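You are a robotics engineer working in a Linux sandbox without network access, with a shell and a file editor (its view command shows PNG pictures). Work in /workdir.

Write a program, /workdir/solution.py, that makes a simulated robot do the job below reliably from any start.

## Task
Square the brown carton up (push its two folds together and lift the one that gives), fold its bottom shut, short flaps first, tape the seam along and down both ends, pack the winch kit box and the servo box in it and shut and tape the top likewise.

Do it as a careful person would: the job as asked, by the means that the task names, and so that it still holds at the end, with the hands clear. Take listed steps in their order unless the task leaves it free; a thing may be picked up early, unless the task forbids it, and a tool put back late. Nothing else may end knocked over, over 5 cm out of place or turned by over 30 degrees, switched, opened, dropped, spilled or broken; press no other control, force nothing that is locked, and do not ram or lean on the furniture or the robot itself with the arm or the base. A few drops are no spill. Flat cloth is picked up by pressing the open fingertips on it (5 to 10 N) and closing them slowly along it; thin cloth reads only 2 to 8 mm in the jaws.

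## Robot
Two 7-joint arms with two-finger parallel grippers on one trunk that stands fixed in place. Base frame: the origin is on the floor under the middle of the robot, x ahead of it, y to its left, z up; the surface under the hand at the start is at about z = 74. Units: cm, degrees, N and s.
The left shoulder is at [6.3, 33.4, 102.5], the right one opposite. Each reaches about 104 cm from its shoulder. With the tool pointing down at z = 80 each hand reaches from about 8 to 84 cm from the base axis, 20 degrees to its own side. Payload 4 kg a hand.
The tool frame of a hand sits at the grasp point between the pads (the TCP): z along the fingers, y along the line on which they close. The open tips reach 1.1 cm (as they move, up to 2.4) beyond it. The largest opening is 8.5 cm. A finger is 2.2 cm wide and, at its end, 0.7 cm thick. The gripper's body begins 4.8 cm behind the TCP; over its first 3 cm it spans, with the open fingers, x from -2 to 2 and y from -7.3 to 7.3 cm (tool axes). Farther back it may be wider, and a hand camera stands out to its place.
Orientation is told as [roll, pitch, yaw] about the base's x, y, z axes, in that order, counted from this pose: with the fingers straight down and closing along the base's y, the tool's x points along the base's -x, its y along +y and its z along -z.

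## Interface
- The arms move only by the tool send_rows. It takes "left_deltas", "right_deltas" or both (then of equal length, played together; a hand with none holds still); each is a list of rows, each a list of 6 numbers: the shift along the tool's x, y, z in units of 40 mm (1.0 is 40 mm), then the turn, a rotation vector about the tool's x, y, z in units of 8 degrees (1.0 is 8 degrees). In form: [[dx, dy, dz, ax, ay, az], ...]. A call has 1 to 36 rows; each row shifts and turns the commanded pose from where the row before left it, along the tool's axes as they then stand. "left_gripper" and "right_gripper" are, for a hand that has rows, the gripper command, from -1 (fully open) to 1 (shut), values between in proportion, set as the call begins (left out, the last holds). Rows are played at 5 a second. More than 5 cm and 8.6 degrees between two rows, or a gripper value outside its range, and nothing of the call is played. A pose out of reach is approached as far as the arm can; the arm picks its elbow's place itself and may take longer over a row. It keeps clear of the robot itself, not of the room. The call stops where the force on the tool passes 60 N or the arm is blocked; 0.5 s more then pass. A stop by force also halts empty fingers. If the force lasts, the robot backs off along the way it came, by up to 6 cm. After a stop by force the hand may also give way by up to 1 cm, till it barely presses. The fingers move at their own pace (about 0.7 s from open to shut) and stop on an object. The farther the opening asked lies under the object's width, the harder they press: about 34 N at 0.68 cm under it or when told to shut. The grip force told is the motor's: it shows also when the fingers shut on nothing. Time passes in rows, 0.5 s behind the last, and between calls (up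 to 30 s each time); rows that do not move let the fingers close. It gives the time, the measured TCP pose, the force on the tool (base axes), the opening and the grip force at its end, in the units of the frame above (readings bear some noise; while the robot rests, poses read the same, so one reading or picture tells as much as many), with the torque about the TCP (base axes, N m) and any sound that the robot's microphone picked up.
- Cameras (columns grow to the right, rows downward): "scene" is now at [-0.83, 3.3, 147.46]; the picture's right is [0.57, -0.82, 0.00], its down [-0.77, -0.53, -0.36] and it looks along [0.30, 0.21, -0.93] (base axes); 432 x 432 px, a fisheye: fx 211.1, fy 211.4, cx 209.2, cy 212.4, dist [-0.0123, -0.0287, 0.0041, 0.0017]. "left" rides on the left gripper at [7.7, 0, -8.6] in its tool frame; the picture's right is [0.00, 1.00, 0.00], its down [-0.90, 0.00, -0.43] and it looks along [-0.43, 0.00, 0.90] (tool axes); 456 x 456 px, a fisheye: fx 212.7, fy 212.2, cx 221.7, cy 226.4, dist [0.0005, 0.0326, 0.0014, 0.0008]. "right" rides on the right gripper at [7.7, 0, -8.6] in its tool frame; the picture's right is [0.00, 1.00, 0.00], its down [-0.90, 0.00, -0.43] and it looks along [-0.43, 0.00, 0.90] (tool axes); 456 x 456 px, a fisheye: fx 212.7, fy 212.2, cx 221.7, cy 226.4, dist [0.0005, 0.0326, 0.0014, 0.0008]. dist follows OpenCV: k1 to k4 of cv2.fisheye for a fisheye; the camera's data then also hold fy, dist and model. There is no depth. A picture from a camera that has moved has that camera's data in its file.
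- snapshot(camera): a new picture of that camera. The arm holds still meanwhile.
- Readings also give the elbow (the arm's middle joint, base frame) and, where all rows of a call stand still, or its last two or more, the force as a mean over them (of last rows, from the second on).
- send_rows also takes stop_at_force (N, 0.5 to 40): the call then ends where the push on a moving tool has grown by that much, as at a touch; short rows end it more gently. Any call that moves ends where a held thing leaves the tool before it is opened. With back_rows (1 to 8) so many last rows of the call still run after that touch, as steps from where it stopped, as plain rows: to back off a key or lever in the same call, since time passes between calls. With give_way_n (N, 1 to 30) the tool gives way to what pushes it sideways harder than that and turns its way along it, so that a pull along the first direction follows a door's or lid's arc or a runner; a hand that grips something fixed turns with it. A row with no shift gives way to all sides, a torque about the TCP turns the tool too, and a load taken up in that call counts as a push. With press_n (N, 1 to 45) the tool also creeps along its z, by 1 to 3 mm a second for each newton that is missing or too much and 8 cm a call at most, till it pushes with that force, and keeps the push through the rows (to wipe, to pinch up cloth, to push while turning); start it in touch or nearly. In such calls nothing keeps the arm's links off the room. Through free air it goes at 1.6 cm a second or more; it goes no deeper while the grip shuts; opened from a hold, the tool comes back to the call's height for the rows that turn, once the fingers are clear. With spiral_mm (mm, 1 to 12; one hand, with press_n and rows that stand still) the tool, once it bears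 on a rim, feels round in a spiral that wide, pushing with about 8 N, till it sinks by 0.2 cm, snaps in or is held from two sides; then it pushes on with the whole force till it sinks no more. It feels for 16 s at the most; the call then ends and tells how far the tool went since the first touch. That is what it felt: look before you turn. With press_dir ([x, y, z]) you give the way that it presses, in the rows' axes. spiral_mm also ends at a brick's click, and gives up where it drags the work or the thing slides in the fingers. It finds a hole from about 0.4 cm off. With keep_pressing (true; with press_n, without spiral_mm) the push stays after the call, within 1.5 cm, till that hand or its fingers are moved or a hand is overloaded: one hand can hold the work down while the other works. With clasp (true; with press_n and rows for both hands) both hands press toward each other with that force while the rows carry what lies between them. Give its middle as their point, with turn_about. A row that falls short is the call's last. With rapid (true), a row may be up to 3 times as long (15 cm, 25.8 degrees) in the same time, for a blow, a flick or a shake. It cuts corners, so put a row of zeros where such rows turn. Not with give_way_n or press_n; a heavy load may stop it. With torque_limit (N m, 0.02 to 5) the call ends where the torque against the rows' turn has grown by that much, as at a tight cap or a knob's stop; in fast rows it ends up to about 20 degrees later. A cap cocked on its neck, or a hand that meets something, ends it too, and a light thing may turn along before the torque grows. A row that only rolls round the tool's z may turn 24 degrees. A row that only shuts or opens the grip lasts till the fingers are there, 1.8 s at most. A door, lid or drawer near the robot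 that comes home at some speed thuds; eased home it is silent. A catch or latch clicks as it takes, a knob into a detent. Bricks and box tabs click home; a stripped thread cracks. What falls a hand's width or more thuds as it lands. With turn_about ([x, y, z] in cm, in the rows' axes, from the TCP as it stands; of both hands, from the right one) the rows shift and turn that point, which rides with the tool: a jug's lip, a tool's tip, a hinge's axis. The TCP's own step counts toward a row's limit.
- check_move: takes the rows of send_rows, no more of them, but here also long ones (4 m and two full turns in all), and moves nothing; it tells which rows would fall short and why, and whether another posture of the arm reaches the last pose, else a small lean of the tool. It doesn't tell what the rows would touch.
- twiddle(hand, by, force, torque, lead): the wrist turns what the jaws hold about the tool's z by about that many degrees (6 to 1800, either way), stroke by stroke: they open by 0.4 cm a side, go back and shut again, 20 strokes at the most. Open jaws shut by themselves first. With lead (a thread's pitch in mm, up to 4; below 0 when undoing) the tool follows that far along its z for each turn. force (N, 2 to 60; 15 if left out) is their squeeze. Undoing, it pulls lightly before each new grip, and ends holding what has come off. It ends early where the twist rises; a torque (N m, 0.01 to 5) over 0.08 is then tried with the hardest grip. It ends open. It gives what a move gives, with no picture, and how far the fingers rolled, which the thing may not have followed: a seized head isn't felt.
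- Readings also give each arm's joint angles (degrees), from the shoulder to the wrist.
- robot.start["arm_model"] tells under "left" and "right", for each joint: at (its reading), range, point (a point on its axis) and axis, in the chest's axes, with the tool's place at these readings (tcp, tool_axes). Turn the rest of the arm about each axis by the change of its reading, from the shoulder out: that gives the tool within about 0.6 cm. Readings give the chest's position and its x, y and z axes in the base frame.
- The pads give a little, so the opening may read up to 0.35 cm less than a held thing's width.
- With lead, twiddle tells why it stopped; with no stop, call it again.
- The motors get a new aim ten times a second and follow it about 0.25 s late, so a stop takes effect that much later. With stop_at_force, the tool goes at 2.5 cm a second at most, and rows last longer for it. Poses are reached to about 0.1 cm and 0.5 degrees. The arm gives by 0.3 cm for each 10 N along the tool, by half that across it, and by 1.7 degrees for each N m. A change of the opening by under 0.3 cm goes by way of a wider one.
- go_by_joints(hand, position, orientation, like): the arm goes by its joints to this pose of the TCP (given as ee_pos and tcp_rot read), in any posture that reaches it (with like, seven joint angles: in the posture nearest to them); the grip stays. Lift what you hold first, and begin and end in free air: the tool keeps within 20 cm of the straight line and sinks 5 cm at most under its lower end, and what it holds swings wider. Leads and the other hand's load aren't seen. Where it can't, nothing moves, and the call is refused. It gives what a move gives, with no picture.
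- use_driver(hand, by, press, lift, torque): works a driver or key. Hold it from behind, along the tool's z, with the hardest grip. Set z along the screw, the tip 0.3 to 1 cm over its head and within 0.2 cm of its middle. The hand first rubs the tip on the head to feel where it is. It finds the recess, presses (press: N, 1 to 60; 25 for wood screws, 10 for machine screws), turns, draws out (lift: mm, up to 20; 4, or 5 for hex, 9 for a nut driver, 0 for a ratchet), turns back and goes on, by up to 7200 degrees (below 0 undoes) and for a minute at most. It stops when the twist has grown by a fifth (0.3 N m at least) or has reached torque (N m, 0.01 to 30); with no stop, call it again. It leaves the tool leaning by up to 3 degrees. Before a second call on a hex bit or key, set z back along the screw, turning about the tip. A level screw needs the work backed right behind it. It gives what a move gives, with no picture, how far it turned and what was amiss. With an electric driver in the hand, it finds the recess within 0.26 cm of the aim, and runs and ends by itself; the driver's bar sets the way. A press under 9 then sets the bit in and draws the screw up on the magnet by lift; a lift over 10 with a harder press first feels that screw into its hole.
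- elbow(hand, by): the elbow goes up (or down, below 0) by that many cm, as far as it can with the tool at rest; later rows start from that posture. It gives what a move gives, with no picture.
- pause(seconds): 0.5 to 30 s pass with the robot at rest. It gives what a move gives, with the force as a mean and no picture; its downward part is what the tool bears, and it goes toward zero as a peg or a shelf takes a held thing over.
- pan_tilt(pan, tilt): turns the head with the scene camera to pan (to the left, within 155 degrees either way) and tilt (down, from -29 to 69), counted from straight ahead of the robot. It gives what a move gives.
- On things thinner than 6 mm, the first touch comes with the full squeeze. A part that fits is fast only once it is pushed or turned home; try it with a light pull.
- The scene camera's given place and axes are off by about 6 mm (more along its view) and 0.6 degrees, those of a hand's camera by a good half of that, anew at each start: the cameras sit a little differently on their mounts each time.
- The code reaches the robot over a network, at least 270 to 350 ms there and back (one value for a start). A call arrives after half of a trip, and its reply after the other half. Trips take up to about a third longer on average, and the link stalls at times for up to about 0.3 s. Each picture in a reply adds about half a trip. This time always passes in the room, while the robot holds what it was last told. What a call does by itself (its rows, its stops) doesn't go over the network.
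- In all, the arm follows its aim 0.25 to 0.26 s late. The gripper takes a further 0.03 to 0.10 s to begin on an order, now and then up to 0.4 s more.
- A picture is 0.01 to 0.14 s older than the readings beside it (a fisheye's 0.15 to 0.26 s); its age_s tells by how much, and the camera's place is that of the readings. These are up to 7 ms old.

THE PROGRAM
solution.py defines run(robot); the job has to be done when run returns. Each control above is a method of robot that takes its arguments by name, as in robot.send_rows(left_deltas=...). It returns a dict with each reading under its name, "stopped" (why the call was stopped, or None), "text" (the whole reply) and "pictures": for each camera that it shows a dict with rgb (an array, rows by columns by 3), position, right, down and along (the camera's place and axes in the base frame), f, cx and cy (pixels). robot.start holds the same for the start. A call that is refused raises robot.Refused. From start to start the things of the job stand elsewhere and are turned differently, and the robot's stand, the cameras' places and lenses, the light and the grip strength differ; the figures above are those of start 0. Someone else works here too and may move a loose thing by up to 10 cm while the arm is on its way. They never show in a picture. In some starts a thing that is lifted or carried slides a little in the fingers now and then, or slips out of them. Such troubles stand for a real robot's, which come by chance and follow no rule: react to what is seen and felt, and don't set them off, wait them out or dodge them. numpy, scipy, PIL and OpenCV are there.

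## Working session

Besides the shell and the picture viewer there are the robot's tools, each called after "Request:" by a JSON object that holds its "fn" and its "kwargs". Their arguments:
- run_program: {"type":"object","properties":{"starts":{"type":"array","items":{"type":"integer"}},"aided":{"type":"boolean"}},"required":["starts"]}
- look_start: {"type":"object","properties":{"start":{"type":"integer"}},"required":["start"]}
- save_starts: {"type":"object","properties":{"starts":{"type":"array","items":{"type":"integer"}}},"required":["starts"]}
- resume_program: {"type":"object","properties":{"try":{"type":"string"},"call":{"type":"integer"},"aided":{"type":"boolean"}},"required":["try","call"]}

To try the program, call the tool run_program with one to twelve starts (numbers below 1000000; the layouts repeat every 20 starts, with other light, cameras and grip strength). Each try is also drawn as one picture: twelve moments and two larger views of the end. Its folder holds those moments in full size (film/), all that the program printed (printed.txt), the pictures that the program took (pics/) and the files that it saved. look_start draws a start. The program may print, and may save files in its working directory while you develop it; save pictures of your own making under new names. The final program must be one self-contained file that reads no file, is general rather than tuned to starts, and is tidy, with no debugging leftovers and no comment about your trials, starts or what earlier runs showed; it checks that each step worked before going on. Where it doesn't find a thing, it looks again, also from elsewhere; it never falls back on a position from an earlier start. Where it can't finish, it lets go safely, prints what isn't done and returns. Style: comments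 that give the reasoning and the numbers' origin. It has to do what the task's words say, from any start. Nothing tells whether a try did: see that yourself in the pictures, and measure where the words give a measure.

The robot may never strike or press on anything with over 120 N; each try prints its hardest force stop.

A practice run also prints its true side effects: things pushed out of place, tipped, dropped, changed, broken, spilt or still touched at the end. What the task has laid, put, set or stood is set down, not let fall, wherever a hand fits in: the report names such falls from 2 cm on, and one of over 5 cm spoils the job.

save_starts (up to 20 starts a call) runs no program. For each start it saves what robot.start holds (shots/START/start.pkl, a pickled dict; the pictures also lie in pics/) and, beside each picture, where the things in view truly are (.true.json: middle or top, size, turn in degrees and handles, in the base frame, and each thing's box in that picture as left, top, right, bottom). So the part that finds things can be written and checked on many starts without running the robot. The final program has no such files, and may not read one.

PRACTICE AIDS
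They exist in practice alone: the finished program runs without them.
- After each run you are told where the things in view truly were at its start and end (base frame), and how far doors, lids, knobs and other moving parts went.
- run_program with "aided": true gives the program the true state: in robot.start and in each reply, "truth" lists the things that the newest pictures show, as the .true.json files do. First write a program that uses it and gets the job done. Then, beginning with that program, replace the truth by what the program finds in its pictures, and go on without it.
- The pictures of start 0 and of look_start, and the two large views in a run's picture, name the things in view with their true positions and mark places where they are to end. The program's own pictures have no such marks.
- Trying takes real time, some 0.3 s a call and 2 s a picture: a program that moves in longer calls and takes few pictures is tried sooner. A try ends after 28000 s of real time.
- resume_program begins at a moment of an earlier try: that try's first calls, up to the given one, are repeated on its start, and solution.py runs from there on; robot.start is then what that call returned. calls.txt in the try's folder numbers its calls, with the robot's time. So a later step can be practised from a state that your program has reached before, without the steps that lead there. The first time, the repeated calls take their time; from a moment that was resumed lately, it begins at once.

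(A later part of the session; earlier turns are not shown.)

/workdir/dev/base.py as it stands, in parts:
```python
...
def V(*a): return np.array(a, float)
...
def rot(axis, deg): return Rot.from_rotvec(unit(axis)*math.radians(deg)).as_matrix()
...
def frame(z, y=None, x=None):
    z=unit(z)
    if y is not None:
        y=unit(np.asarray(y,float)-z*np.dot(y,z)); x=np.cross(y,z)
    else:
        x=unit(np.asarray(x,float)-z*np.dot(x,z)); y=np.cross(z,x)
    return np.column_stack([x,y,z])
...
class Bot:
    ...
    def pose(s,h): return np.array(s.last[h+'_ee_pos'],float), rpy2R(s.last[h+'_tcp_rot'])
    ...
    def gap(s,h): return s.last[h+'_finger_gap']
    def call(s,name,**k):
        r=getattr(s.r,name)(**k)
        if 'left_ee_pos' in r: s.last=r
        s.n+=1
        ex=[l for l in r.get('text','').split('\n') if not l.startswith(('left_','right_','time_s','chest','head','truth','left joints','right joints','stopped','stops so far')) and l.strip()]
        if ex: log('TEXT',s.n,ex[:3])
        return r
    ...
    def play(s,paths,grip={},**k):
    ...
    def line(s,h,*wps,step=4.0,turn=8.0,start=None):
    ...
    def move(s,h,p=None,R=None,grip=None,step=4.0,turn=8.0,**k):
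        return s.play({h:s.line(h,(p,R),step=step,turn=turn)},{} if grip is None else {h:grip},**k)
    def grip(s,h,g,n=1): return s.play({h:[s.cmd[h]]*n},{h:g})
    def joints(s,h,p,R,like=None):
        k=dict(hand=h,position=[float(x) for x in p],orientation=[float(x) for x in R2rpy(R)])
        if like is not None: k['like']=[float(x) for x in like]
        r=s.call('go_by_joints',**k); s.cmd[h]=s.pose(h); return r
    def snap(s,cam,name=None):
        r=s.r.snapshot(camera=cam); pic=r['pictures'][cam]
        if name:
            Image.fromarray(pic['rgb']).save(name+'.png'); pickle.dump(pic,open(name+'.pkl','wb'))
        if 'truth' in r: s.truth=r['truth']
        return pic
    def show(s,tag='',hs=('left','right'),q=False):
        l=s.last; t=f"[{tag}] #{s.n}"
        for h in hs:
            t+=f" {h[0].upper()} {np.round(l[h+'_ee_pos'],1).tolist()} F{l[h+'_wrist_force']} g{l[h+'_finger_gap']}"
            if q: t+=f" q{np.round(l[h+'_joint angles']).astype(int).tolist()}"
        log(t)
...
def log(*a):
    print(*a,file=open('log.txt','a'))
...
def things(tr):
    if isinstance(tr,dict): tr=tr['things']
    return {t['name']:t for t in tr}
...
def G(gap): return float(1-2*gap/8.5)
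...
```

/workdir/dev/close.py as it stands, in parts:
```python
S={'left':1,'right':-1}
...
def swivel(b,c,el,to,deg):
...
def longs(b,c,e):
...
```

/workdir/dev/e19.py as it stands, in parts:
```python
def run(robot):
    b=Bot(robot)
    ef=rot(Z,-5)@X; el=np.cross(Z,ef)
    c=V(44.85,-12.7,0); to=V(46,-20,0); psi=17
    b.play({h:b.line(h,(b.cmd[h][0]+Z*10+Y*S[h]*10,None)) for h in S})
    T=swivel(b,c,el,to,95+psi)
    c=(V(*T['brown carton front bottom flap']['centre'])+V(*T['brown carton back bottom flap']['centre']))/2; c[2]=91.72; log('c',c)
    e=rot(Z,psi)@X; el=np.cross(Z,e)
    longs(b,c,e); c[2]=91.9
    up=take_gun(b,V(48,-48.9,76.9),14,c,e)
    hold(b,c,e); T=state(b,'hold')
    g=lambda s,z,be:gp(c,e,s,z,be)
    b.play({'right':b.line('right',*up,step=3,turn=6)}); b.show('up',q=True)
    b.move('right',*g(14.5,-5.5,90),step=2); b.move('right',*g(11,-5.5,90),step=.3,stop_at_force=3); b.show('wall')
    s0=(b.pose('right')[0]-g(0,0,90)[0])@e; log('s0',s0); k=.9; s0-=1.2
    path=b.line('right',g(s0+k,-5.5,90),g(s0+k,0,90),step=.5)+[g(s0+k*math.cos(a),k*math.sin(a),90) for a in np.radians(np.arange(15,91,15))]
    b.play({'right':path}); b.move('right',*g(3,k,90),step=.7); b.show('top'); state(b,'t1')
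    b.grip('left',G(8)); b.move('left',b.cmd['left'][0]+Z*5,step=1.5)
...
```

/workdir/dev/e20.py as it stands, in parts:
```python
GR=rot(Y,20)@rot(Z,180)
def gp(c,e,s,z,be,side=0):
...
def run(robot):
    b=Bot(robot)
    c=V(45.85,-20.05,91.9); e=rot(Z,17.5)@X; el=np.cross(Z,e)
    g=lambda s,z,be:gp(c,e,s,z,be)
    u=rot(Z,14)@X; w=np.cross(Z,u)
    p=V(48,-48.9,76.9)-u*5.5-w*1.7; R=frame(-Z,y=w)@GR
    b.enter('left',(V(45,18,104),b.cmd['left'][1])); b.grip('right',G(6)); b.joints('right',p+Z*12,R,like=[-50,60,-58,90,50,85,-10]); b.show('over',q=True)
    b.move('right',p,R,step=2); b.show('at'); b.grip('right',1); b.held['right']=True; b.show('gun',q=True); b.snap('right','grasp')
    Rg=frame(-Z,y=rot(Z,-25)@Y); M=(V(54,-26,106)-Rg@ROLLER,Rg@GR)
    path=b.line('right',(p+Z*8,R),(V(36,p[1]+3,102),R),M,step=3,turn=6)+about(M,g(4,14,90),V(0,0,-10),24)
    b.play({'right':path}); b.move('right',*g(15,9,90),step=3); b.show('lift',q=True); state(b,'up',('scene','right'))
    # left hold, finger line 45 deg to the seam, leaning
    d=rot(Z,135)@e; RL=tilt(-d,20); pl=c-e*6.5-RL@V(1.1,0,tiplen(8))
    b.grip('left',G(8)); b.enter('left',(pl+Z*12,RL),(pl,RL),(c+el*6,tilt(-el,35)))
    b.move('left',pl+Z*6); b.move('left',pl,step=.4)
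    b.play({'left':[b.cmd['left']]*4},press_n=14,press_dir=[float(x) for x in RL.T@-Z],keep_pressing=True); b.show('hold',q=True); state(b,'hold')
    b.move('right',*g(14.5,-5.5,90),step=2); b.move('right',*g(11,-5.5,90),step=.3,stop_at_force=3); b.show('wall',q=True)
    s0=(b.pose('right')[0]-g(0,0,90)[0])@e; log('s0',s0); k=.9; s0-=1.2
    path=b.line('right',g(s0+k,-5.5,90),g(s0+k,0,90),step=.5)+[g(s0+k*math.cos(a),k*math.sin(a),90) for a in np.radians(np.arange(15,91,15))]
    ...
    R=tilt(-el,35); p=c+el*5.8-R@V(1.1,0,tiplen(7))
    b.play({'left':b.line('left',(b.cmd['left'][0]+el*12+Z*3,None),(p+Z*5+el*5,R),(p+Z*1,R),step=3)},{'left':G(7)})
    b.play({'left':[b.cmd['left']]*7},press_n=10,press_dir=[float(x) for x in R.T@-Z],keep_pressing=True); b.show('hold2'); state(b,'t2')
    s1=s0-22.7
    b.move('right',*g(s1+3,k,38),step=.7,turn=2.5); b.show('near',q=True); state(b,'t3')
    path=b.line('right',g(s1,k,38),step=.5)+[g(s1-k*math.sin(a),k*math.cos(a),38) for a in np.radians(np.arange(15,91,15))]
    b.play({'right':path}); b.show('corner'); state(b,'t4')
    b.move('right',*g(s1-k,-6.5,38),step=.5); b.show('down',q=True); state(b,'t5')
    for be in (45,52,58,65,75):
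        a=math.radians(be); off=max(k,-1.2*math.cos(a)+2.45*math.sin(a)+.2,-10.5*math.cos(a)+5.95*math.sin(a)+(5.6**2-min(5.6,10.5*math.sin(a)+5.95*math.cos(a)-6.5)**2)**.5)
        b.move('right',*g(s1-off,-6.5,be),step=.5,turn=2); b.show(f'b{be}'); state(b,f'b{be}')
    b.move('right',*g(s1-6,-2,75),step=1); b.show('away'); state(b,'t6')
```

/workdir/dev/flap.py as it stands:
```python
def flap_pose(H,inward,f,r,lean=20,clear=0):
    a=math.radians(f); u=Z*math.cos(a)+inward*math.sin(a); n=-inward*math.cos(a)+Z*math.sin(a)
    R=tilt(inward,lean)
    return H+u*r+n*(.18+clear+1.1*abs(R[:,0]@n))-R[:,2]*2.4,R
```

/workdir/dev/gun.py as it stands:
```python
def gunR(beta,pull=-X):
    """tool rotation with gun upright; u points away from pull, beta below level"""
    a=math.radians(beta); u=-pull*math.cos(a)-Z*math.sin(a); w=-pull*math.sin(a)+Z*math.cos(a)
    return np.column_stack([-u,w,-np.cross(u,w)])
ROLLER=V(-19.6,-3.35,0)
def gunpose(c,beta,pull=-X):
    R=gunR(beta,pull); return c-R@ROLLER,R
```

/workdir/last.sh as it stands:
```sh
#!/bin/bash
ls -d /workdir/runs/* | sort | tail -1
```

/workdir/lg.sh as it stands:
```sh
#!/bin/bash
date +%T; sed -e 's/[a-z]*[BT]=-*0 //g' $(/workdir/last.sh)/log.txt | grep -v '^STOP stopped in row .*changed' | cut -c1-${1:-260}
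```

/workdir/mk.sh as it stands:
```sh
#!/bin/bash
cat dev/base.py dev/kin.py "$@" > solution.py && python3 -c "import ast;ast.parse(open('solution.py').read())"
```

View /workdir/tmp/m.png

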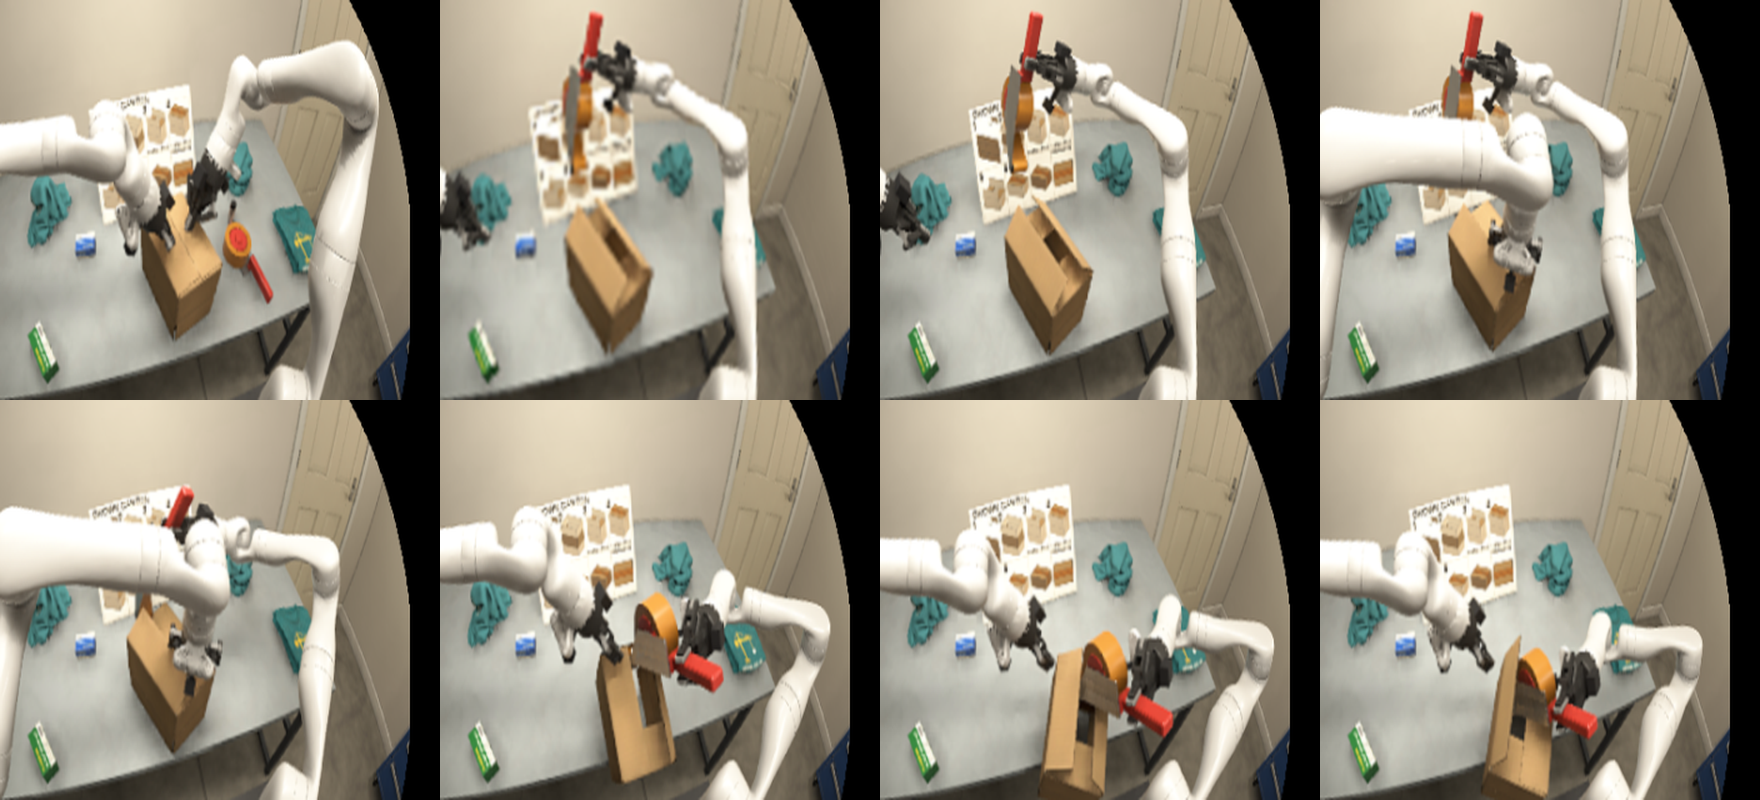

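```bash
cd /workdir; python3 - <<'E'
s=open('dev/e20.py').read()
i=s.index("    b.play({'right':path}); b.move('right',*g(15,9,90)")
s=s[:i]+"""    def st(tag):
        b.snap('scene',tag); T=things(b.truth); G_=T.get('red tape gun'); p,R=b.pose('right'); Rg=R@GR.T
        log(tag,p,[T[k]['centre'] for k in ('brown carton back wall','brown carton left wall') if k in T],G_ and (Rg.T@(np.array(G_['centre'])-p),G_['yaw'],G_.get('tilt')),b.last['right_ft_torque'])
    st('s0')
    for i in range(0,len(path),5):
        b.play({'right':path[i:i+5]}); st(f's{i+5}')
"""
open('dev/e22.py','w').write(s)
E
./mk.sh dev/gun.py dev/e22.py
```

```text
(no output)
```

Request:
{"fn": "resume_program", "kwargs": {"try": "runs/027_start12", "call": 111, "aided": true}}

```text
start 12: the program ran to its end; ended at 336 s after 28 calls; force stops 0; side effects: tape gun is still touched; picture: runs/033_start12/film.png
truly, at the start (base frame, cm): brown carton middle [45.1, -6.7, 74.2], turned -95.0 degrees; winch kit box middle [37.9, 28.0, 76.2], turned 30.0 degrees; brown carton inside top [40.6, -6.3, 81.8], turned -95.0 degrees; servo box middle [63.9, 11.1, 75.8], turned 85.0 degrees; brown carton back top flap middle [52.7, -22.4, 75.1], turned to 0.0 degrees (shut 90.0, open 0.0); brown carton back wall middle [43.8, -21.6, 75.1], turned to 178.0 degrees (shut 90.0, open 0.0); brown carton front top flap middle [53.9, -7.4, 74.2], turned to 0.0 degrees (shut 90.0, open 0.0); brown carton left top flap middle [53.8, -3.9, 74.8], turned to 0.0 degrees (shut 90.0, open 0.0); brown carton back bottom flap middle [35.0, -20.9, 75.1], turned to 0.0 degrees (shut 90.0, open 0.0); brown carton left wall middle [45.4, -3.2, 74.8], turned to 2.0 degrees (shut 90.0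, open 0.0); brown carton front bottom flap middle [36.2, -6.0, 74.2], turned to 0.0 degrees (shut 90.0, open 0.0); brown carton left bottom flap middle [36.9, -2.5, 74.8], turned to 0.0 degrees (shut 90.0, open 0.0); carton leaflet middle [82.1, -16.5, 87.3], turned -84.0 degrees; red tape gun middle [48.0, -48.9, 76.9], turned 14.0 degrees; teal club t-shirt middle [80.1, 28.1, 77.8]
truly, at the end (base frame, cm): brown carton middle [47.7, -25.1, 86.6], turned 24.0 degrees; winch kit box middle [37.9, 28.0, 76.2], turned 30.0 degrees; brown carton inside top [44.7, -18.0, 91.1], turned 24.0 degrees; servo box middle [63.9, 11.1, 75.8], turned 85.0 degrees; red tape gun middle [54.0, -16.1, 119.8], turned 107.0 degrees; brown carton front bottom flap middle [46.6, -22.6, 94.4], turned to 45.6 degrees (shut 90.0, open 0.0); brown carton back bottom flap middle [43.3, -13.2, 94.4], turned to 45.3 degrees (shut 90.0, open 0.0); brown carton back wall middle [42.2, -10.7, 86.6], turned to 92.6 degrees (shut 90.0, open 0.0); brown carton right bottom flap middle [51.7, -14.8, 91.3], turned to 90.4 degrees (shut 90.0, open 0.0); brown carton left bottom flap middle [38.3, -21.0, 91.2], turned to 91.4 degrees (shut 90.0, open 0.0); brown carton back top flap middle [42.2, -10.8, 77.8], turned to 0.8 degrees (shut 90.0, open 0.0); brown carton left wall middle [34.7, -22.4, 86.6], turned to 87.4 degrees (shut 90.0, open 0.0); teal club t-shirt middle [80.1, 28.1, 77.8]
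truly, parts that move: brown carton back top flap turns from 90 (shut) to 0 (open) degrees: 0 at the start, 0 to 0.8 on the way, 0.8 at the end; brown carton back wall turns from 90 (shut) to 0 (open) degrees: 178 at the start, 92.3 to 178 on the way, 92.6 at the end; brown carton front top flap turns from 90 (shut) to 0 (open) degrees: 0 at the start, 0 to 1.1 on the way, 0.8 at the end; brown carton left top flap turns from 90 (shut) to 0 (open) degrees: 0 at the start, 0 to 0 on the way, -0 at the end; brown carton back bottom flap turns from 90 (shut) to 0 (open) degrees: 0 at the start, 0 to 45.4 on the way, 45.3 at the end; brown carton left wall turns from 90 (shut) to 0 (open) degrees: 2 at the start, 2 to 87.7 on the way, 87.4 at the end; brown carton front bottom flap turns from 90 (shut) to 0 (open) degrees: 0 at the start, 0 to 48.6 on the way, 45.6 at the end; brown carton left bottom flap turns from 90 (shut) to 0 (open) degrees: 0 at the start, 0 to 91.4 on the way, 91.4 at the end
```

```bash
cd /workdir; ./lg.sh 200 | tail -12
```

```text
[gun] #6 L [45.0, 18.0, 104.0] F[0.4, 0.3, -0.2] g0.03 q[-26, 10, -30, 106, -28, 57, -96] R [43.0, -52.1, 76.9] F[1.4, 0.8, 0.5] g2.21 q[-49, 61, -53, 94, 54, 76, -10]
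s0 [ 43.02 -52.09  76.87] [[43.8, -13.0, 86.6], [35.3, -23.8, 86.6]] (array([-5.58,  1.78, -0.03]), 15.0, 0) [0.0, 0.26, -0.04]
s5 [ 41.1  -50.94  89.89] [[43.8, -13.0, 86.6], [35.3, -23.8, 86.6]] (array([-5.71,  1.82,  0.63]), 14.0, 6) [-0.12, 0.32, -0.02]
s10 [ 35.81 -48.79 102.05] [[43.8, -13.0, 86.6], [35.3, -23.8, 86.6]] (array([-5.77,  1.74,  0.93]), 14.0, 6) [-0.18, 0.32, -0.03]
s15 [ 36.93 -34.79 103.53] [[43.8, -13.0, 86.6], [35.3, -23.8, 86.6]] (array([-5.71,  1.71,  0.91]), -2.0, 7) [-0.05, 0.32, 0.01]
s20 [ 37.35 -20.16 105.18] [[43.8, -13.0, 86.6], [35.3, -23.8, 86.6]] (array([-5.81,  1.7 ,  0.79]), -18.0, 7) [0.04, 0.38, 0.03]
s25 [ 38.48 -14.33 107.74] [[43.8, -13.0, 86.6], [35.3, -23.8, 86.6]] (array([-5.85,  1.68,  1.1 ]), -29.0, 20) [0.05, 0.32, 0.03]
s30 [ 40.67 -14.   111.1 ] [[43.8, -12.9, 86.6], [35.3, -23.8, 86.6]] (array([-5.74,  1.77,  1.38]), -33.0, 40) [-0.03, 0.19, -0.06]
s35 [ 43.38 -14.48 115.44] [[42.3, -11.0, 86.6], [34.7, -22.5, 86.6]] (array([-5.74,  1.68,  1.33]), -34.0, 60) [0.05, 0.21, 0.01]
s40 [ 47.08 -15.23 120.15] [[42.2, -10.7, 86.6], [34.7, -22.4, 86.6]] (array([-5.84,  1.75,  1.33]), -31.0, 78) [-0.02, 0.18, 0.02]
s45 [ 51.88 -17.19 124.54] [[42.2, -10.7, 86.6], [34.7, -22.4, 86.6]] (array([-5.72,  1.66,  1.31]), 95.0, 97) [-0.11, 0.04, 0.04]
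s50 [ 52.75 -17.85 125.5 ] [[42.2, -10.7, 86.6], [34.7, -22.4, 86.6]] (array([-5.71,  1.7 ,  1.29]), 107.0, 100) [-0.07, 0.03, 0.01]
```

```bash
cd /workdir; cat > dev/e23.py <<'E'
def run(robot):
    b=Bot(robot); h='right'; b.call('pan_tilt',pan=-30,tilt=55)
    def gun():
        b.snap('scene'); return things(b.truth)['red tape gun']
    first=True
    for de,uu,dz in ((0,-5.5,0),(0,-4.6,.5),(20,-4.8,.5),(20,-5.5,-.3),(10,-4.6,1.0),(0,-4.6,-.4)):
        t=gun(); GR=rot(Y,de)@rot(Z,180)
        u=rot(Z,t['yaw'])@X; w=np.cross(Z,u); p=np.array(t['centre'])+u*uu-w*1.7+Z*dz; Rg=frame(-Z,y=w); R=Rg@GR
        b.grip(h,G(6))
        if first: b.joints(h,p+Z*12,R,like=[-50,60,-58,90,50,85,-10]); first=False
        b.move(h,p+Z*6,R); b.move(h,p,R,step=2); b.grip(h,1); b.held[h]=True
        def st():
            b.call('pause',seconds=1); t=gun(); p_,R_=b.pose(h); return (R_@GR.T).T@(np.array(t['centre'])-p_)
        out=[st()]
        b.move(h,p+Z*3,step=.5); b.move(h,p+Z*12,step=2); out.append(st())
        b.call('pause',seconds=10); out.append(st())
        p2=p+Z*14+Y*15; R2=rot(Z,-25)@rot(u,80)@R
        b.move(h,p2,R2,step=2,turn=5); out.append(st())
        b.move(h,p+Z*12,R,step=2,turn=5); out.append(st())
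        log(de,uu,dz,out[0],[round(float(o[2]-out[0][2]),2) for o in out[1:]],b.last['right_grip_force'],b.gap(h))
        b.move(h,p+Z*5,step=2); b.move(h,p,step=.7); b.held[h]=False; b.grip(h,G(6)); b.move(h,p+Z*8)
E
./mk.sh dev/gun.py dev/e23.py
```

```text
(no output)
```

Request:
{"fn": "run_program", "kwargs": {"starts": [12], "aided": true}}

```text
start 12: the program ran to its end; ended at 297 s after 146 calls; force stops 0; side effects: none; picture: runs/034_start12/film.png
truly, at the start (base frame, cm): brown carton middle [45.1, -6.7, 74.2], turned -95.0 degrees; winch kit box middle [37.9, 28.0, 76.2], turned 30.0 degrees; brown carton inside top [40.6, -6.3, 81.8], turned -95.0 degrees; servo box middle [63.9, 11.1, 75.8], turned 85.0 degrees; brown carton back top flap middle [52.7, -22.4, 75.1], turned to 0.0 degrees (shut 90.0, open 0.0); brown carton back wall middle [43.8, -21.6, 75.1], turned to 178.0 degrees (shut 90.0, open 0.0); brown carton front top flap middle [53.9, -7.4, 74.2], turned to 0.0 degrees (shut 90.0, open 0.0); brown carton left top flap middle [53.8, -3.9, 74.8], turned to 0.0 degrees (shut 90.0, open 0.0); brown carton back bottom flap middle [35.0, -20.9, 75.1], turned to 0.0 degrees (shut 90.0, open 0.0); brown carton left wall middle [45.4, -3.2, 74.8], turned to 2.0 degrees (shut 90.0, open 0.0); brown carton front bottom flap middle [36.2, -6.0, 74.2], turned to 0.0 degrees (shut 90.0, open 0.0); brown carton left bottom flap middle [36.9, -2.5, 74.8], turned to 0.0 degrees (shut 90.0, open 0.0); carton leaflet middle [82.1, -16.5, 87.3], turned -84.0 degrees; red tape gun middle [48.0, -48.9, 76.9], turned 14.0 degrees; teal club t-shirt middle [80.1, 28.1, 77.8]
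truly, at the end (base frame, cm): brown carton middle [45.1, -6.7, 74.2], turned -95.0 degrees; winch kit box middle [37.9, 28.0, 76.2], turned 30.0 degrees; brown carton inside top [40.6, -6.3, 81.8], turned -95.0 degrees; servo box middle [63.9, 11.1, 75.8], turned 85.0 degrees; red tape gun middle [48.4, -48.7, 76.9], turned 16.0 degrees; brown carton right wall middle [43.5, -25.2, 74.4], turned to 2.0 degrees (shut 90.0, open 0.0); brown carton right top flap middle [52.0, -25.8, 74.4], turned to -0.0 degrees (shut 90.0, open 0.0); brown carton right bottom flap middle [35.1, -24.4, 74.4], turned to -0.0 degrees (shut 90.0, open 0.0); folded club t-shirt middle [49.0, -81.3, 77.1], turned -89.0 degrees; folded club t-shirt middle [49.8, -80.8, 75.0], turned -91.0 degrees; brown carton back wall middle [43.8, -21.6, 75.1], turned to 178.0 degrees (shut 90.0, open 0.0); brown carton back top flap middle [52.7, -22.4, 75.1], turned to 0.0 degrees (shut 90.0, open 0.0); brown carton back bottom flap middle [35.0, -20.9, 75.1], turned to 0.0 degrees (shut 90.0, open 0.0); brown carton left wall middle [45.4, -3.2, 74.8], turned to 2.0 degrees (shut 90.0, open 0.0); brown carton left top flap middle [53.8, -3.9, 74.8], turned to 0.0 degrees (shut 90.0, open 0.0); teal club t-shirt middle [80.4, -60.7, 77.5]
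truly, parts that move: brown carton back top flap turns from 90 (shut) to 0 (open) degrees: 0 at the start, 0 to 0 on the way, 0 at the end; brown carton back wall turns from 90 (shut) to 0 (open) degrees: 178 at the start, 178 to 178 on the way, 178 at the end; brown carton front top flap turns from 90 (shut) to 0 (open) degrees: 0 at the start, 0 to 0 on the way, 0 at the end; brown carton left top flap turns from 90 (shut) to 0 (open) degrees: 0 at the start, 0 to 0 on the way, 0 at the end; brown carton back bottom flap turns from 90 (shut) to 0 (open) degrees: 0 at the start, 0 to 0 on the way, 0 at the end; brown carton left wall turns from 90 (shut) to 0 (open) degrees: 2 at the start, 2 to 2 on the way, 2 at the end; brown carton front bottom flap turns from 90 (shut) to 0 (open) degrees: 0 at the start, 0 to 0 on the way, 0 at the end; brown carton left bottom flap turns from 90 (shut) to 0 (open) degrees: 0 at the start, 0 to 0 on the way, 0 at the end
```

```bash
cd /workdir; ./lg.sh 200 | tail -22
```

```text
20:32:27
0 -5.5 0 [-5.63  1.73 -0.03] [-0.03, -0.03, 0.0, 0.02] 39.8 2.2
0 -4.6 0.5 [-4.48  1.7   0.29] [-0.02, -0.02, 0.06, 0.02] 40.3 2.18
20 -4.8 0.5 [-4.93  1.74  0.52] [0.03, 0.03, 0.07, 0.0] 39.7 2.22
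20 -5.5 -0.3 [-5.54  1.71 -0.11] [0.71, 0.81, 0.85, 0.85] 40.3 2.23
10 -4.6 1.0 [-4.51  1.71  1.02] [0.04, 0.04, 0.06, 0.05] 39.0 2.19
0 -4.6 -0.4 [-5.15  1.74 -0.47] [0.01, 0.01, -0.05, 0.02] 39.9 2.16
```

```bash
cd /workdir
python3 - <<'E'
s=open('dev/e20.py').read()
s=s.replace("GR=rot(Y,20)@rot(Z,180)","GR=rot(Y,17)@rot(Z,180); ROLLER=V(-18.9,-3.35,.7)").replace("p=V(48,-48.9,76.9)-u*5.5-w*1.7","p=V(48,-48.9,77.6)-u*4.8-w*1.7")
s=s.replace("b.move('right',p,R,step=2); b.show('at')","b.move('right',p,R,step=2); b.show('at')").replace("path=b.line('right',(p+Z*8,R)","path=b.line('right',(p+Z*2,R),step=.5)+b.line('right',(p+Z*8,R)").replace("M,step=3,turn=6)","M,step=3,turn=6,start=(p+Z*2,R))")
open('dev/e20.py','w').write(s)
E
./mk.sh dev/gun.py dev/e20.py
```

```text
(no output)
```

Request:
{"fn": "resume_program", "kwargs": {"try": "runs/027_start12", "call": 111, "aided": true}}

```text
start 12: the program ran to its end; ended at 402 s after 48 calls; force stops 0; side effects: carton back bottom is still touched; tape gun is still touched; picture: runs/035_start12/film.png
truly, at the start (base frame, cm): brown carton middle [45.1, -6.7, 74.2], turned -95.0 degrees; winch kit box middle [37.9, 28.0, 76.2], turned 30.0 degrees; brown carton inside top [40.6, -6.3, 81.8], turned -95.0 degrees; servo box middle [63.9, 11.1, 75.8], turned 85.0 degrees; brown carton back top flap middle [52.7, -22.4, 75.1], turned to 0.0 degrees (shut 90.0, open 0.0); brown carton back wall middle [43.8, -21.6, 75.1], turned to 178.0 degrees (shut 90.0, open 0.0); brown carton front top flap middle [53.9, -7.4, 74.2], turned to 0.0 degrees (shut 90.0, open 0.0); brown carton left top flap middle [53.8, -3.9, 74.8], turned to 0.0 degrees (shut 90.0, open 0.0); brown carton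 back bottom flap middle [35.0, -20.9, 75.1], turned to 0.0 degrees (shut 90.0, open 0.0); brown carton left wall middle [45.4, -3.2, 74.8], turned to 2.0 degrees (shut 90.0, open 0.0); brown carton front bottom flap middle [36.2, -6.0, 74.2], turned to 0.0 degrees (shut 90.0, open 0.0); brown carton left bottom flap middle [36.9, -2.5, 74.8], turned to 0.0 degrees (shut 90.0, open 0.0); carton leaflet middle [82.1, -16.5, 87.3], turned -84.0 degrees; red tape gun middle [48.0, -48.9, 76.9], turned 14.0 degrees; teal club t-shirt middle [80.1, 28.1, 77.8]
truly, at the end (base frame, cm): winch kit box middle [37.9, 28.0, 76.2], turned 30.0 degrees; brown carton inside top [48.1, -19.5, 91.1], turned 19.0 degrees; servo box middle [63.9, 11.1, 75.8], turned 85.0 degrees; brown carton back bottom flap middle [47.2, -15.7, 91.7], turned to 90.3 degrees (shut 90.0, open 0.0); red tape gun middle [30.0, -24.9, 105.1], turned 23.0 degrees; brown carton back wall middle [45.9, -12.1, 86.6], turned to 91.3 degrees (shut 90.0, open 0.0); brown carton front bottom flap middle [49.4, -23.1, 91.7], turned to 90.3 degrees (shut 90.0, open 0.0); brown carton left wall middle [37.7, -23.1, 86.6], turned to 88.7 degrees (shut 90.0, open 0.0); brown carton back top flap middle [45.9, -12.2, 77.8], turned to 1.2 degrees (shut 90.0, open 0.0); brown carton left top flap middle [37.7, -23.1, 78.1], turned to -0.0 degrees (shut 90.0, open 0.0); carton leaflet middle [82.1, -16.5, 87.3], turned -84.0 degrees
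truly, parts that move: brown carton back top flap turns from 90 (shut) to 0 (open) degrees: 0 at the start, 0 to 3.4 on the way, 1.2 at the end; brown carton back wall turns from 90 (shut) to 0 (open) degrees: 178 at the start, 91.3 to 178 on the way, 91.3 at the end; brown carton front top flap turns from 90 (shut) to 0 (open) degrees: 0 at the start, 0 to 1.1 on the way, 1.1 at the end; brown carton left top flap turns from 90 (shut) to 0 (open) degrees: 0 at the start, 0 to 0 on the way, -0 at the end; brown carton back bottom flap turns from 90 (shut) to 0 (open) degrees: 0 at the start, 0 to 90.4 on the way, 90.3 at the end; brown carton left wall turns from 90 (shut) to 0 (open) degrees: 2 at the start, 2 to 88.7 on the way, 88.7 at the end; brown carton front bottom flap turns from 90 (shut) to 0 (open) degrees: 0 at the start, 0 to 90.4 on the way, 90.3 at the end; brown carton left bottom flap turns from 90 (shut) to 0 (open) degrees: 0 at the start, 0 to 91.4 on the way, 91.4 at the end
```

```bash
cd /workdir; ./lg.sh 200
```

```text
20:42:02
enter left [(32, 39, [-25, 10, -29, 106, -28, 57, -96])]
[over] #4 L [45.0, 18.0, 104.0] F[1.1, 0.9, -1.0] g0.03 q[-26, 10, -31, 106, -28, 57, -97] R [43.8, -51.7, 89.6] F[0.4, 0.1, -0.1] g6.0 q[-52, 49, -60, 90, 44, 86, -3]
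[at] #5 L [45.0, 18.0, 104.0] F[0.0, 0.8, -0.1] g0.03 R [43.7, -52.0, 77.6] F[0.2, 0.4, 0.4] g6.0
[gun] #6 L [45.0, 18.0, 104.0] F[-0.4, -0.8, -0.6] g0.03 q[-26, 10, -31, 106, -28, 57, -97] R [43.7, -52.0, 77.7] F[1.0, 0.0, 0.2] g2.22 q[-50, 60, -54, 95, 54, 73, -9]
[lift] #9 L [45.0, 18.0, 104.0] F[0.9, 0.3, 0.5] g0.03 q[-26, 10, -30, 106, -28, 57, -97] R [63.6, -15.3, 119.6] F[0.1, -0.6, -4.1] g2.22 q[-25, 75, -61, 45, -48, 96, -84]
<up> backB=45 backT=1 backW=92 frontB=46 leftB=91 leftW=88 rightB=90 | [48.0, -27.7, 86.6] yaw 18.0 tilt 90
enter left [(20, 31, [40, 48, -65, 56, -120, -86, -61])]
[hold] #15 L [40.3, -22.5, 93.8] F[0.0, 0.3, 9.6] g8.19 q[37, 53, -60, 71, -116, -71, -71] R [63.6, -15.3, 119.6] F[-0.6, 0.9, -3.7] g2.22 q[-25, 75, -61, 45, -48, 96, -84]
<hold> backB=87 backT=1 backW=92 frontB=85 leftB=91 leftW=88 
[wall] #17 L [40.3, -22.4, 93.3] F[-0.8, 0.5, 12.7] g8.25 q[37, 54, -60, 72, -115, -71, -71] R [60.8, -16.0, 105.4] F[1.4, 0.4, -4.2] g2.22 q[-29, 84, -58, 56, -42, 94, -67]
s0 12.137955133658462
TEXT 18 ['heard: rip, rip, rip']
TEXT 19 ['heard: rip, rip']
[top] #19 L [40.4, -22.4, 93.2] F[0.8, 1.2, 14.4] g8.27 R [52.3, -18.7, 112.0] F[-0.1, -0.6, 3.1] g2.22
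<t1> backB=90 backT=1 backW=91 frontB=90 leftW=89 
STOP stopped in row 3 (left hand): the held thing left the tool; the comman
[hold2] #23 L [44.1, -14.5, 93.8] F[0.3, 0.4, 9.7] g7.08 R [52.3, -18.7, 112.1] F[-0.5, -0.4, -3.4] g2.22
<t2> backB=90 backW=91 frontB=90 leftB=91 leftW=89 
TEXT 24 ['heard: rip, rip, rip, rip']
[near] #25 L [44.1, -14.5, 93.8] F[-0.1, 0.2, 10.3] g7.08 q[2, 56, -79, 99, -105, -43, -30] R [25.6, -27.2, 107.9] F[0.7, 0.4, -4.1] g2.2 q[-71, 76, -72, 113, -20, 87, -15]
<t3> backB=90 backW=91 frontB=90 leftW=89 
[corner] #26 L [44.1, -14.5, 93.8] F[0.2, 0.8, 9.9] g7.08 R [21.8, -28.5, 106.1] F[0.5, -0.3, -4.3] g2.2
<t4> backB=90 backW=91 frontB=90 leftW=89 
TEXT 27 ['the right upper arm leant on something, up to 19 N', 'heard: rip']
LAG right 2.6 [-75.4, 82.7, -67.3, 118.0, -8.9, 85.7, -7.5] 
[down] #27 L [44.4, -14.2, 93.7] F[3.5, 2.5, 9.9] g7.16 q[2, 56, -78, 99, -105, -43, -30] R [20.7, -28.5, 102.0] F[-11.4, -7.6, 57.3] g2.5 q[-75, 83, -67, 118, -9, 86, -8]
<t5> backB=90 backT=1 backW=91 frontB=90 leftW=89 
TEXT 28 ['the right upper arm leant on something, up to 19 N']
LAG right 1.6 [-73.5, 81.7, -65.7, 116.9, -11.3, 85.2, -12.1] 
[b45] #28 L [44.5, -14.2, 93.7] F[5.3, 2.6, 9.0] g7.21 R [22.3, -27.9, 102.3] F[-21.8, -9.5, 24.3] g2.78
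<b45> backB=90 backT=2 backW=91 frontB=90 leftW=89 
LAG right 2.2 [-72.0, 79.2, -64.9, 116.1, -15.6, 85.9, -16.2] 
[b52] #29 L [44.5, -14.2, 93.7] F[5.8, 2.5, 9.4] g7.21 R [23.5, -27.6, 104.0] F[-22.3, -10.2, 34.9] g2.78
<b52> backB=90 backT=2 backW=91 frontB=90 leftW=89 
LAG right 2.7 [-70.3, 77.0, -64.2, 115.0, -18.7, 87.0, -19.7] 
[b58] #30 L [44.5, -14.2, 93.7] F[4.9, 2.3, 9.8] g7.21 R [24.7, -27.3, 105.2] F[-20.4, -8.4, 40.1] g2.78
<b58> backB=90 backT=2 backW=91 frontB=90 leftW=89 
LAG right 3.4 [-68.5, 75.3, -63.7, 113.6, -22.2, 87.9, -24.8] 
[b65] #31 L [44.5, -14.2, 93.7] F[4.9, 3.6, 10.2] g7.21 R [26.2, -27.0, 106.6] F[-16.5, -7.6, 46.6] g2.78
<b65> backB=90 backT=2 backW=91 frontB=90 leftW=89 
LAG right 3.2 [-68.5, 72.7, -62.0, 113.9, -25.2, 87.9, -28.8] 
[b75] #32 L [44.4, -14.1, 93.7] F[2.7, 6.6, 11.3] g7.21 R [27.0, -26.8, 107.4] F[-6.8, -7.6, 55.0] g2.94
<b75> backB=90 backT=3 backW=91 frontB=90 leftW=89 
[away] #33 L [44.2, -14.5, 93.7] F[1.8, 1.3, 10.0] g7.12 R [27.6, -26.4, 109.0] F[-0.4, 0.1, -5.0] g2.21
<t6> backB=90 backT=1 backW=91 frontB=90 leftW=89 
```

```bash
cd /workdir
python3 - <<'E'
s=open('dev/e20.py').read()
a=s.index("    c=V(45.85"); z=s.index("    g=lambda")
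s=s[:a]+"""    ef=rot(Z,-5)@X; el=np.cross(Z,ef)
    c=V(44.85,-12.7,0); to=V(46,-12,0); psi=12
    b.play({h:b.line(h,(b.cmd[h][0]+Z*10+Y*S[h]*10,None)) for h in S})
    T=swivel(b,c,el,to,95+psi)
    c=(V(*T['brown carton front bottom flap']['centre'])+V(*T['brown carton back bottom flap']['centre']))/2; c[2]=91.72; log('c',c)
    e=rot(Z,psi+.5)@X; el=np.cross(Z,e)
    longs(b,c,e); c[2]=91.9
"""+s[z:]
s=s.replace("V(45,18,104)","V(45,20,104)").replace(",38)",",42)").replace("(45,52,58,65,75)","(48,54,60,66,72,80)")
s=s.replace("b.move('right',*g(s1+3,k,42),step=.7,turn=2.5)","k=.7; b.move('right',*g(s1+3,k,42),step=.7,turn=2.5)")
open('dev/e24.py','w').write(s)
E
./mk.sh dev/gun.py dev/flap.py dev/close.py dev/e24.py
```

```text
(no output)
```

Request:
{"fn": "resume_program", "kwargs": {"try": "runs/021_start12", "call": 92, "aided": true}}

```text
start 12: the program ran to its end; ended at 403 s after 69 calls; force stops 0; side effects: carton back bottom is still touched; carton front bottom is still touched; tape gun is still touched; picture: runs/036_start12/film.png
truly, at the start (base frame, cm): brown carton middle [45.1, -6.7, 74.2], turned -95.0 degrees; winch kit box middle [37.9, 28.0, 76.2], turned 30.0 degrees; brown carton inside top [40.6, -6.3, 81.8], turned -95.0 degrees; servo box middle [63.9, 11.1, 75.8], turned 85.0 degrees; brown carton back top flap middle [52.7, -22.4, 75.1], turned to 0.0 degrees (shut 90.0, open 0.0); brown carton back wall middle [43.8, -21.6, 75.1], turned to 178.0 degrees (shut 90.0, open 0.0); brown carton front top flap middle [53.9, -7.4, 74.2], turned to 0.0 degrees (shut 90.0, open 0.0); brown carton left top flap middle [53.8, -3.9, 74.8], turned to 0.0 degrees (shut 90.0, open 0.0); brown carton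 back bottom flap middle [35.0, -20.9, 75.1], turned to 0.0 degrees (shut 90.0, open 0.0); brown carton left wall middle [45.4, -3.2, 74.8], turned to 2.0 degrees (shut 90.0, open 0.0); brown carton front bottom flap middle [36.2, -6.0, 74.2], turned to 0.0 degrees (shut 90.0, open 0.0); brown carton left bottom flap middle [36.9, -2.5, 74.8], turned to 0.0 degrees (shut 90.0, open 0.0); carton leaflet middle [82.1, -16.5, 87.3], turned -84.0 degrees; red tape gun middle [48.0, -48.9, 76.9], turned 14.0 degrees; teal club t-shirt middle [80.1, 28.1, 77.8]
truly, at the end (base frame, cm): brown carton middle [45.5, -15.4, 86.6], turned -11.0 degrees; winch kit box middle [37.9, 28.0, 76.2], turned 30.0 degrees; brown carton inside top [46.9, -7.9, 91.1], turned -11.0 degrees; servo box middle [63.9, 11.1, 75.8], turned 85.0 degrees; brown carton back bottom flap middle [48.3, -4.2, 91.7], turned to 90.2 degrees (shut 90.0, open 0.0); brown carton left bottom flap middle [40.0, -6.7, 91.2], turned to 91.3 degrees (shut 90.0, open 0.0); brown carton front bottom flap middle [46.2, -11.7, 91.7], turned to 90.3 degrees (shut 90.0, open 0.0); red tape gun middle [29.7, -16.7, 105.2], turned -32.0 degrees; brown carton back wall middle [49.0, -0.4, 86.6], turned to 92.6 degrees (shut 90.0, open 0.0); brown carton right bottom flap middle [54.5, -9.2, 91.3], turned to 90.4 degrees (shut 90.0, open 0.0); brown carton left wall middle [36.3, -5.8, 86.6], turned to 87.4 degrees (shut 90.0, open 0.0); brown carton right wall middle [58.2, -10.0, 86.6], turned to 87.4 degrees (shut 90.0, open 0.0); brown carton left top flap middle [36.3, -5.8, 78.1], turned to -0.0 degrees (shut 90.0, open 0.0); brown carton right top flap middle [58.2, -10.0, 78.1], turned to -0.0 degrees (shut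 90.0, open 0.0); carton leaflet middle [82.1, -16.5, 87.3], turned -84.0 degrees
truly, parts that move: brown carton back top flap turns from 90 (shut) to 0 (open) degrees: 0 at the start, -1 to 1.6 on the way, -0.8 at the end; brown carton back wall turns from 90 (shut) to 0 (open) degrees: 178 at the start, 92.1 to 178 on the way, 92.6 at the end; brown carton front top flap turns from 90 (shut) to 0 (open) degrees: 0 at the start, -0.7 to 1 on the way, 0.2 at the end; brown carton left top flap turns from 90 (shut) to 0 (open) degrees: 0 at the start, 0 to 0 on the way, -0 at the end; brown carton back bottom flap turns from 90 (shut) to 0 (open) degrees: 0 at the start, 0 to 90.3 on the way, 90.2 at the end; brown carton left wall turns from 90 (shut) to 0 (open) degrees: 2 at the start, 2 to 87.9 on the way, 87.4 at the end; brown carton front bottom flap turns from 90 (shut) to 0 (open) degrees: 0 at the start, 0 to 90.3 on the way, 90.3 at the end; brown carton left bottom flap turns from 90 (shut) to 0 (open) degrees: 0 at the start, 0 to 95.4 on the way, 91.3 at the end
```

```bash
cd /workdir; ./lg.sh 200
```

```text
20:50:23
enter right [(34, 38, [21, 10, -16, 93, 3, 77, -132])]
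<sw> backT=1 backW=93 frontT=-1 leftB=92 leftW=87 rightB=90 rightW=87 | [46.9, -19.5, 86.6] yaw 12.0 tilt 90
c [ 45.65 -11.95  91.72]
enter right [(35, 35, [-29, 25, -34, 82, -16, 82, -77])]
enter left [(30, 39, [11, 13, -21, 97, -22, 52, -123])]
[long] #16 L [44.9, -8.0, 94.5] F[-2.3, 2.8, 6.9] g0.03 R [46.6, -15.7, 94.5] F[1.2, -3.1, 7.0] g0.04
<> backB=90 backW=93 frontB=90 leftB=92 leftW=87 rightB=90 rightW=87 | [47.1, -19.5, 86.6] yaw 13.0 tilt 90
enter left [(35, 41, [-29, 12, -30, 104, -27, 61, -91])]
[over] #21 L [45.0, 19.9, 104.0] F[-0.1, -0.3, -0.3] g0.03 q[-27, 12, -28, 104, -28, 61, -90] R [43.7, -51.8, 89.6] F[0.2, -0.2, -1.4] g6.01 q[-53, 50, -61, 89, 44, 86, -3]
[at] #22 L [45.0, 19.9, 104.0] F[-1.0, 0.7, 0.0] g0.03 R [43.8, -51.9, 77.6] F[-0.5, 0.6, 1.1] g6.01
[gun] #23 L [45.0, 19.9, 104.0] F[0.6, -0.6, 0.0] g0.03 q[-27, 12, -28, 104, -28, 61, -90] R [43.8, -52.0, 77.7] F[-0.5, 0.4, 0.3] g2.21 q[-50, 60, -54, 95, 54, 73, -10]
[lift] #26 L [45.0, 19.9, 104.0] F[0.1, -0.4, -0.1] g0.03 q[-27, 12, -28, 104, -28, 61, -90] R [63.8, -8.8, 119.6] F[0.2, -0.3, -4.7] g2.21 q[-25, 73, -64, 56, -48, 82, -76]
<up> backB=47 backW=93 frontB=47 leftB=92 leftW=87 rightB=90 rightW=87 | [47.1, -19.5, 86.6] yaw 13.0 tilt 90
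enter left [(26, 37, [23, 41, -72, 76, -124, -79, -60])]
[hold] #32 L [39.8, -13.9, 93.7] F[-0.3, -0.8, 10.2] g8.19 q[23, 46, -64, 90, -117, -63, -70] R [63.8, -8.8, 119.6] F[0.1, 0.0, -3.7] g2.21 q[-25, 73, -64, 56, -48, 82, -76]
<hold> backB=87 backT=1 backW=92 frontB=85 leftB=91 leftW=88 rightB=90 rightW=88 | [47.1, -19.5, 86.6] yaw 13.0 tilt 90
[wall] #34 L [39.8, -13.9, 93.3] F[0.8, -0.1, 12.6] g8.25 q[24, 46, -64, 90, -116, -63, -70] R [61.0, -9.2, 105.3] F[0.8, 0.2, -2.9] g2.21 q[-28, 83, -60, 64, -43, 81, -62]
s0 12.210721351964692
[top] #36 L [39.8, -13.9, 93.3] F[0.7, 1.5, 13.6] g8.25 R [52.0, -11.2, 111.6] F[0.5, -0.8, -4.2] g2.21
<t1> backB=90 backW=92 frontB=90 leftB=91 leftW=88 rightB=90 rightW=88 | [47.1, -19.6, 86.6] yaw 12.0 tilt 90
STOP stopped in row 3 (left hand): the held thing left the tool; the comman
[hold2] #40 L [44.4, -6.2, 94.2] F[1.1, 0.4, 6.6] g7.1 R [52.0, -11.2, 111.7] F[0.1, 0.1, -4.1] g2.21
<t2> backB=85 backW=93 frontB=87 leftB=91 leftW=87 rightB=90 rightW=87 | [45.5, -15.4, 86.6] yaw -11.0 tilt 90
[near] #42 L [44.4, -6.2, 93.7] F[-1.2, 1.5, 10.6] g7.1 q[-13, 60, -88, 106, -109, -46, -17] R [25.8, -17.1, 107.7] F[-0.2, 0.4, -4.5] g2.21 q[-63, 77, -72, 124, -26, 64, -10]
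<t3> backB=90 backW=93 frontB=90 leftB=91 leftW=87 rightB=90 rightW=87 | [45.5, -15.4, 86.6] yaw -11.0 tilt 90
[corner] #43 L [44.4, -6.2, 93.7] F[-1.0, 0.2, 9.4] g7.1 R [22.2, -17.8, 107.2] F[-0.9, 0.3, -4.2] g2.21
<t4> backB=90 backW=93 frontB=90 leftB=91 leftW=87 rightB=90 rightW=87 | [45.5, -15.4, 86.6] yaw -11.0 tilt 90
[down] #44 L [44.4, -6.2, 93.7] F[-0.9, 0.4, 10.3] g7.1 q[-13, 60, -88, 106, -109, -46, -17] R [22.2, -17.8, 100.6] F[-1.5, 0.2, -3.6] g2.21 q[-65, 84, -62, 128, -17, 61, -4]
<t5> backB=90 backW=93 frontB=90 leftB=91 leftW=87 rightB=90 rightW=87 | [45.5, -15.4, 86.6] yaw -11.0 tilt 90
[b48] #45 L [44.4, -6.2, 93.7] F[-1.5, 0.9, 10.3] g7.1 R [23.4, -17.7, 101.6] F[0.1, -0.5, -4.4] g2.21
<b48> backB=90 backW=93 frontB=90 leftB=91 leftW=87 rightB=90 rightW=87 | [45.5, -15.4, 86.6] yaw -11.0 tilt 90
[b54] #46 L [44.4, -6.2, 93.7] F[-0.6, 1.1, 9.5] g7.1 R [24.7, -17.3, 102.6] F[0.3, 0.2, -3.7] g2.21
<b54> backB=90 backW=93 frontB=90 leftB=91 leftW=87 rightB=90 rightW=87 | [45.5, -15.4, 86.6] yaw -11.0 tilt 90
[b60] #47 L [44.4, -6.2, 93.7] F[-0.9, 0.7, 9.7] g7.1 R [26.3, -17.0, 103.4] F[0.3, 0.3, -4.9] g2.21
<b60> backB=90 backW=93 frontB=90 leftB=91 leftW=87 rightB=90 rightW=87 | [45.5, -15.4, 86.6] yaw -11.0 tilt 90
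[b66] #48 L [44.4, -6.2, 93.7] F[-0.5, 0.0, 10.5] g7.1 R [27.7, -16.6, 104.1] F[0.2, 0.0, -4.6] g2.21
<b66> backB=90 backW=93 frontB=90 leftB=91 leftW=87 rightB=90 rightW=87 | [45.5, -15.4, 86.6] yaw -11.0 tilt 90
[b72] #49 L [44.4, -6.2, 93.7] F[-1.2, 0.6, 8.8] g7.1 R [27.7, -16.6, 104.4] F[-0.5, -0.2, -4.6] g2.21
<b72> backB=90 backW=93 frontB=90 leftB=91 leftW=87 rightB=90 rightW=87 | [45.5, -15.4, 86.6] yaw -11.0 tilt 90
[b80] #50 L [44.4, -6.2, 93.7] F[-0.5, 1.3, 9.5] g7.1 R [27.8, -16.7, 104.6] F[0.2, -0.3, -3.6] g2.21
<b80> backB=90 backW=93 frontB=90 leftB=91 leftW=87 rightB=90 rightW=87 | [45.5, -15.4, 86.6] yaw -11.0 tilt 90
[away] #51 L [44.4, -6.2, 93.7] F[-0.7, 1.5, 9.5] g7.1 R [26.8, -16.8, 109.1] F[1.0, -0.8, -4.8] g2.21
<t6> backB=90 backW=93 frontB=90 leftB=91 leftW=87 rightB=90 rightW=87 | [45.5, -15.4, 86.6] yaw -11.0 tilt 90
```

```bash
cd /workdir; cat > crop.py <<'E'
import sys
from PIL import Image
out,x0,y0,x1,y1,sc,cols=sys.argv[1],*map(float,sys.argv[2:8]); cols=int(cols)
ims=[Image.open(f).convert('RGB').crop((x0,y0,x1,y1)).resize((int((x1-x0)*sc),int((y1-y0)*sc)),Image.LANCZOS) for f in sys.argv[8:]]
w,h=ims[0].size; o=Image.new('RGB',(w*cols,h*((len(ims)+cols-1)//cols)))
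for i,im in enumerate(ims): o.paste(im,(i%cols*w,i//cols*h))
o.save(out)
E
a=runs/036_start12; b=runs/035_start12; python3 crop.py tmp/m.png 150 50 310 250 2.7 4 $a/up_scene.png $a/t1_scene.png $a/t2_scene.png $a/t6_scene.png $b/up_scene.png $b/t1_scene.png $b/t2_scene.png $b/t3_scene.png
```

```text
(no output)
```

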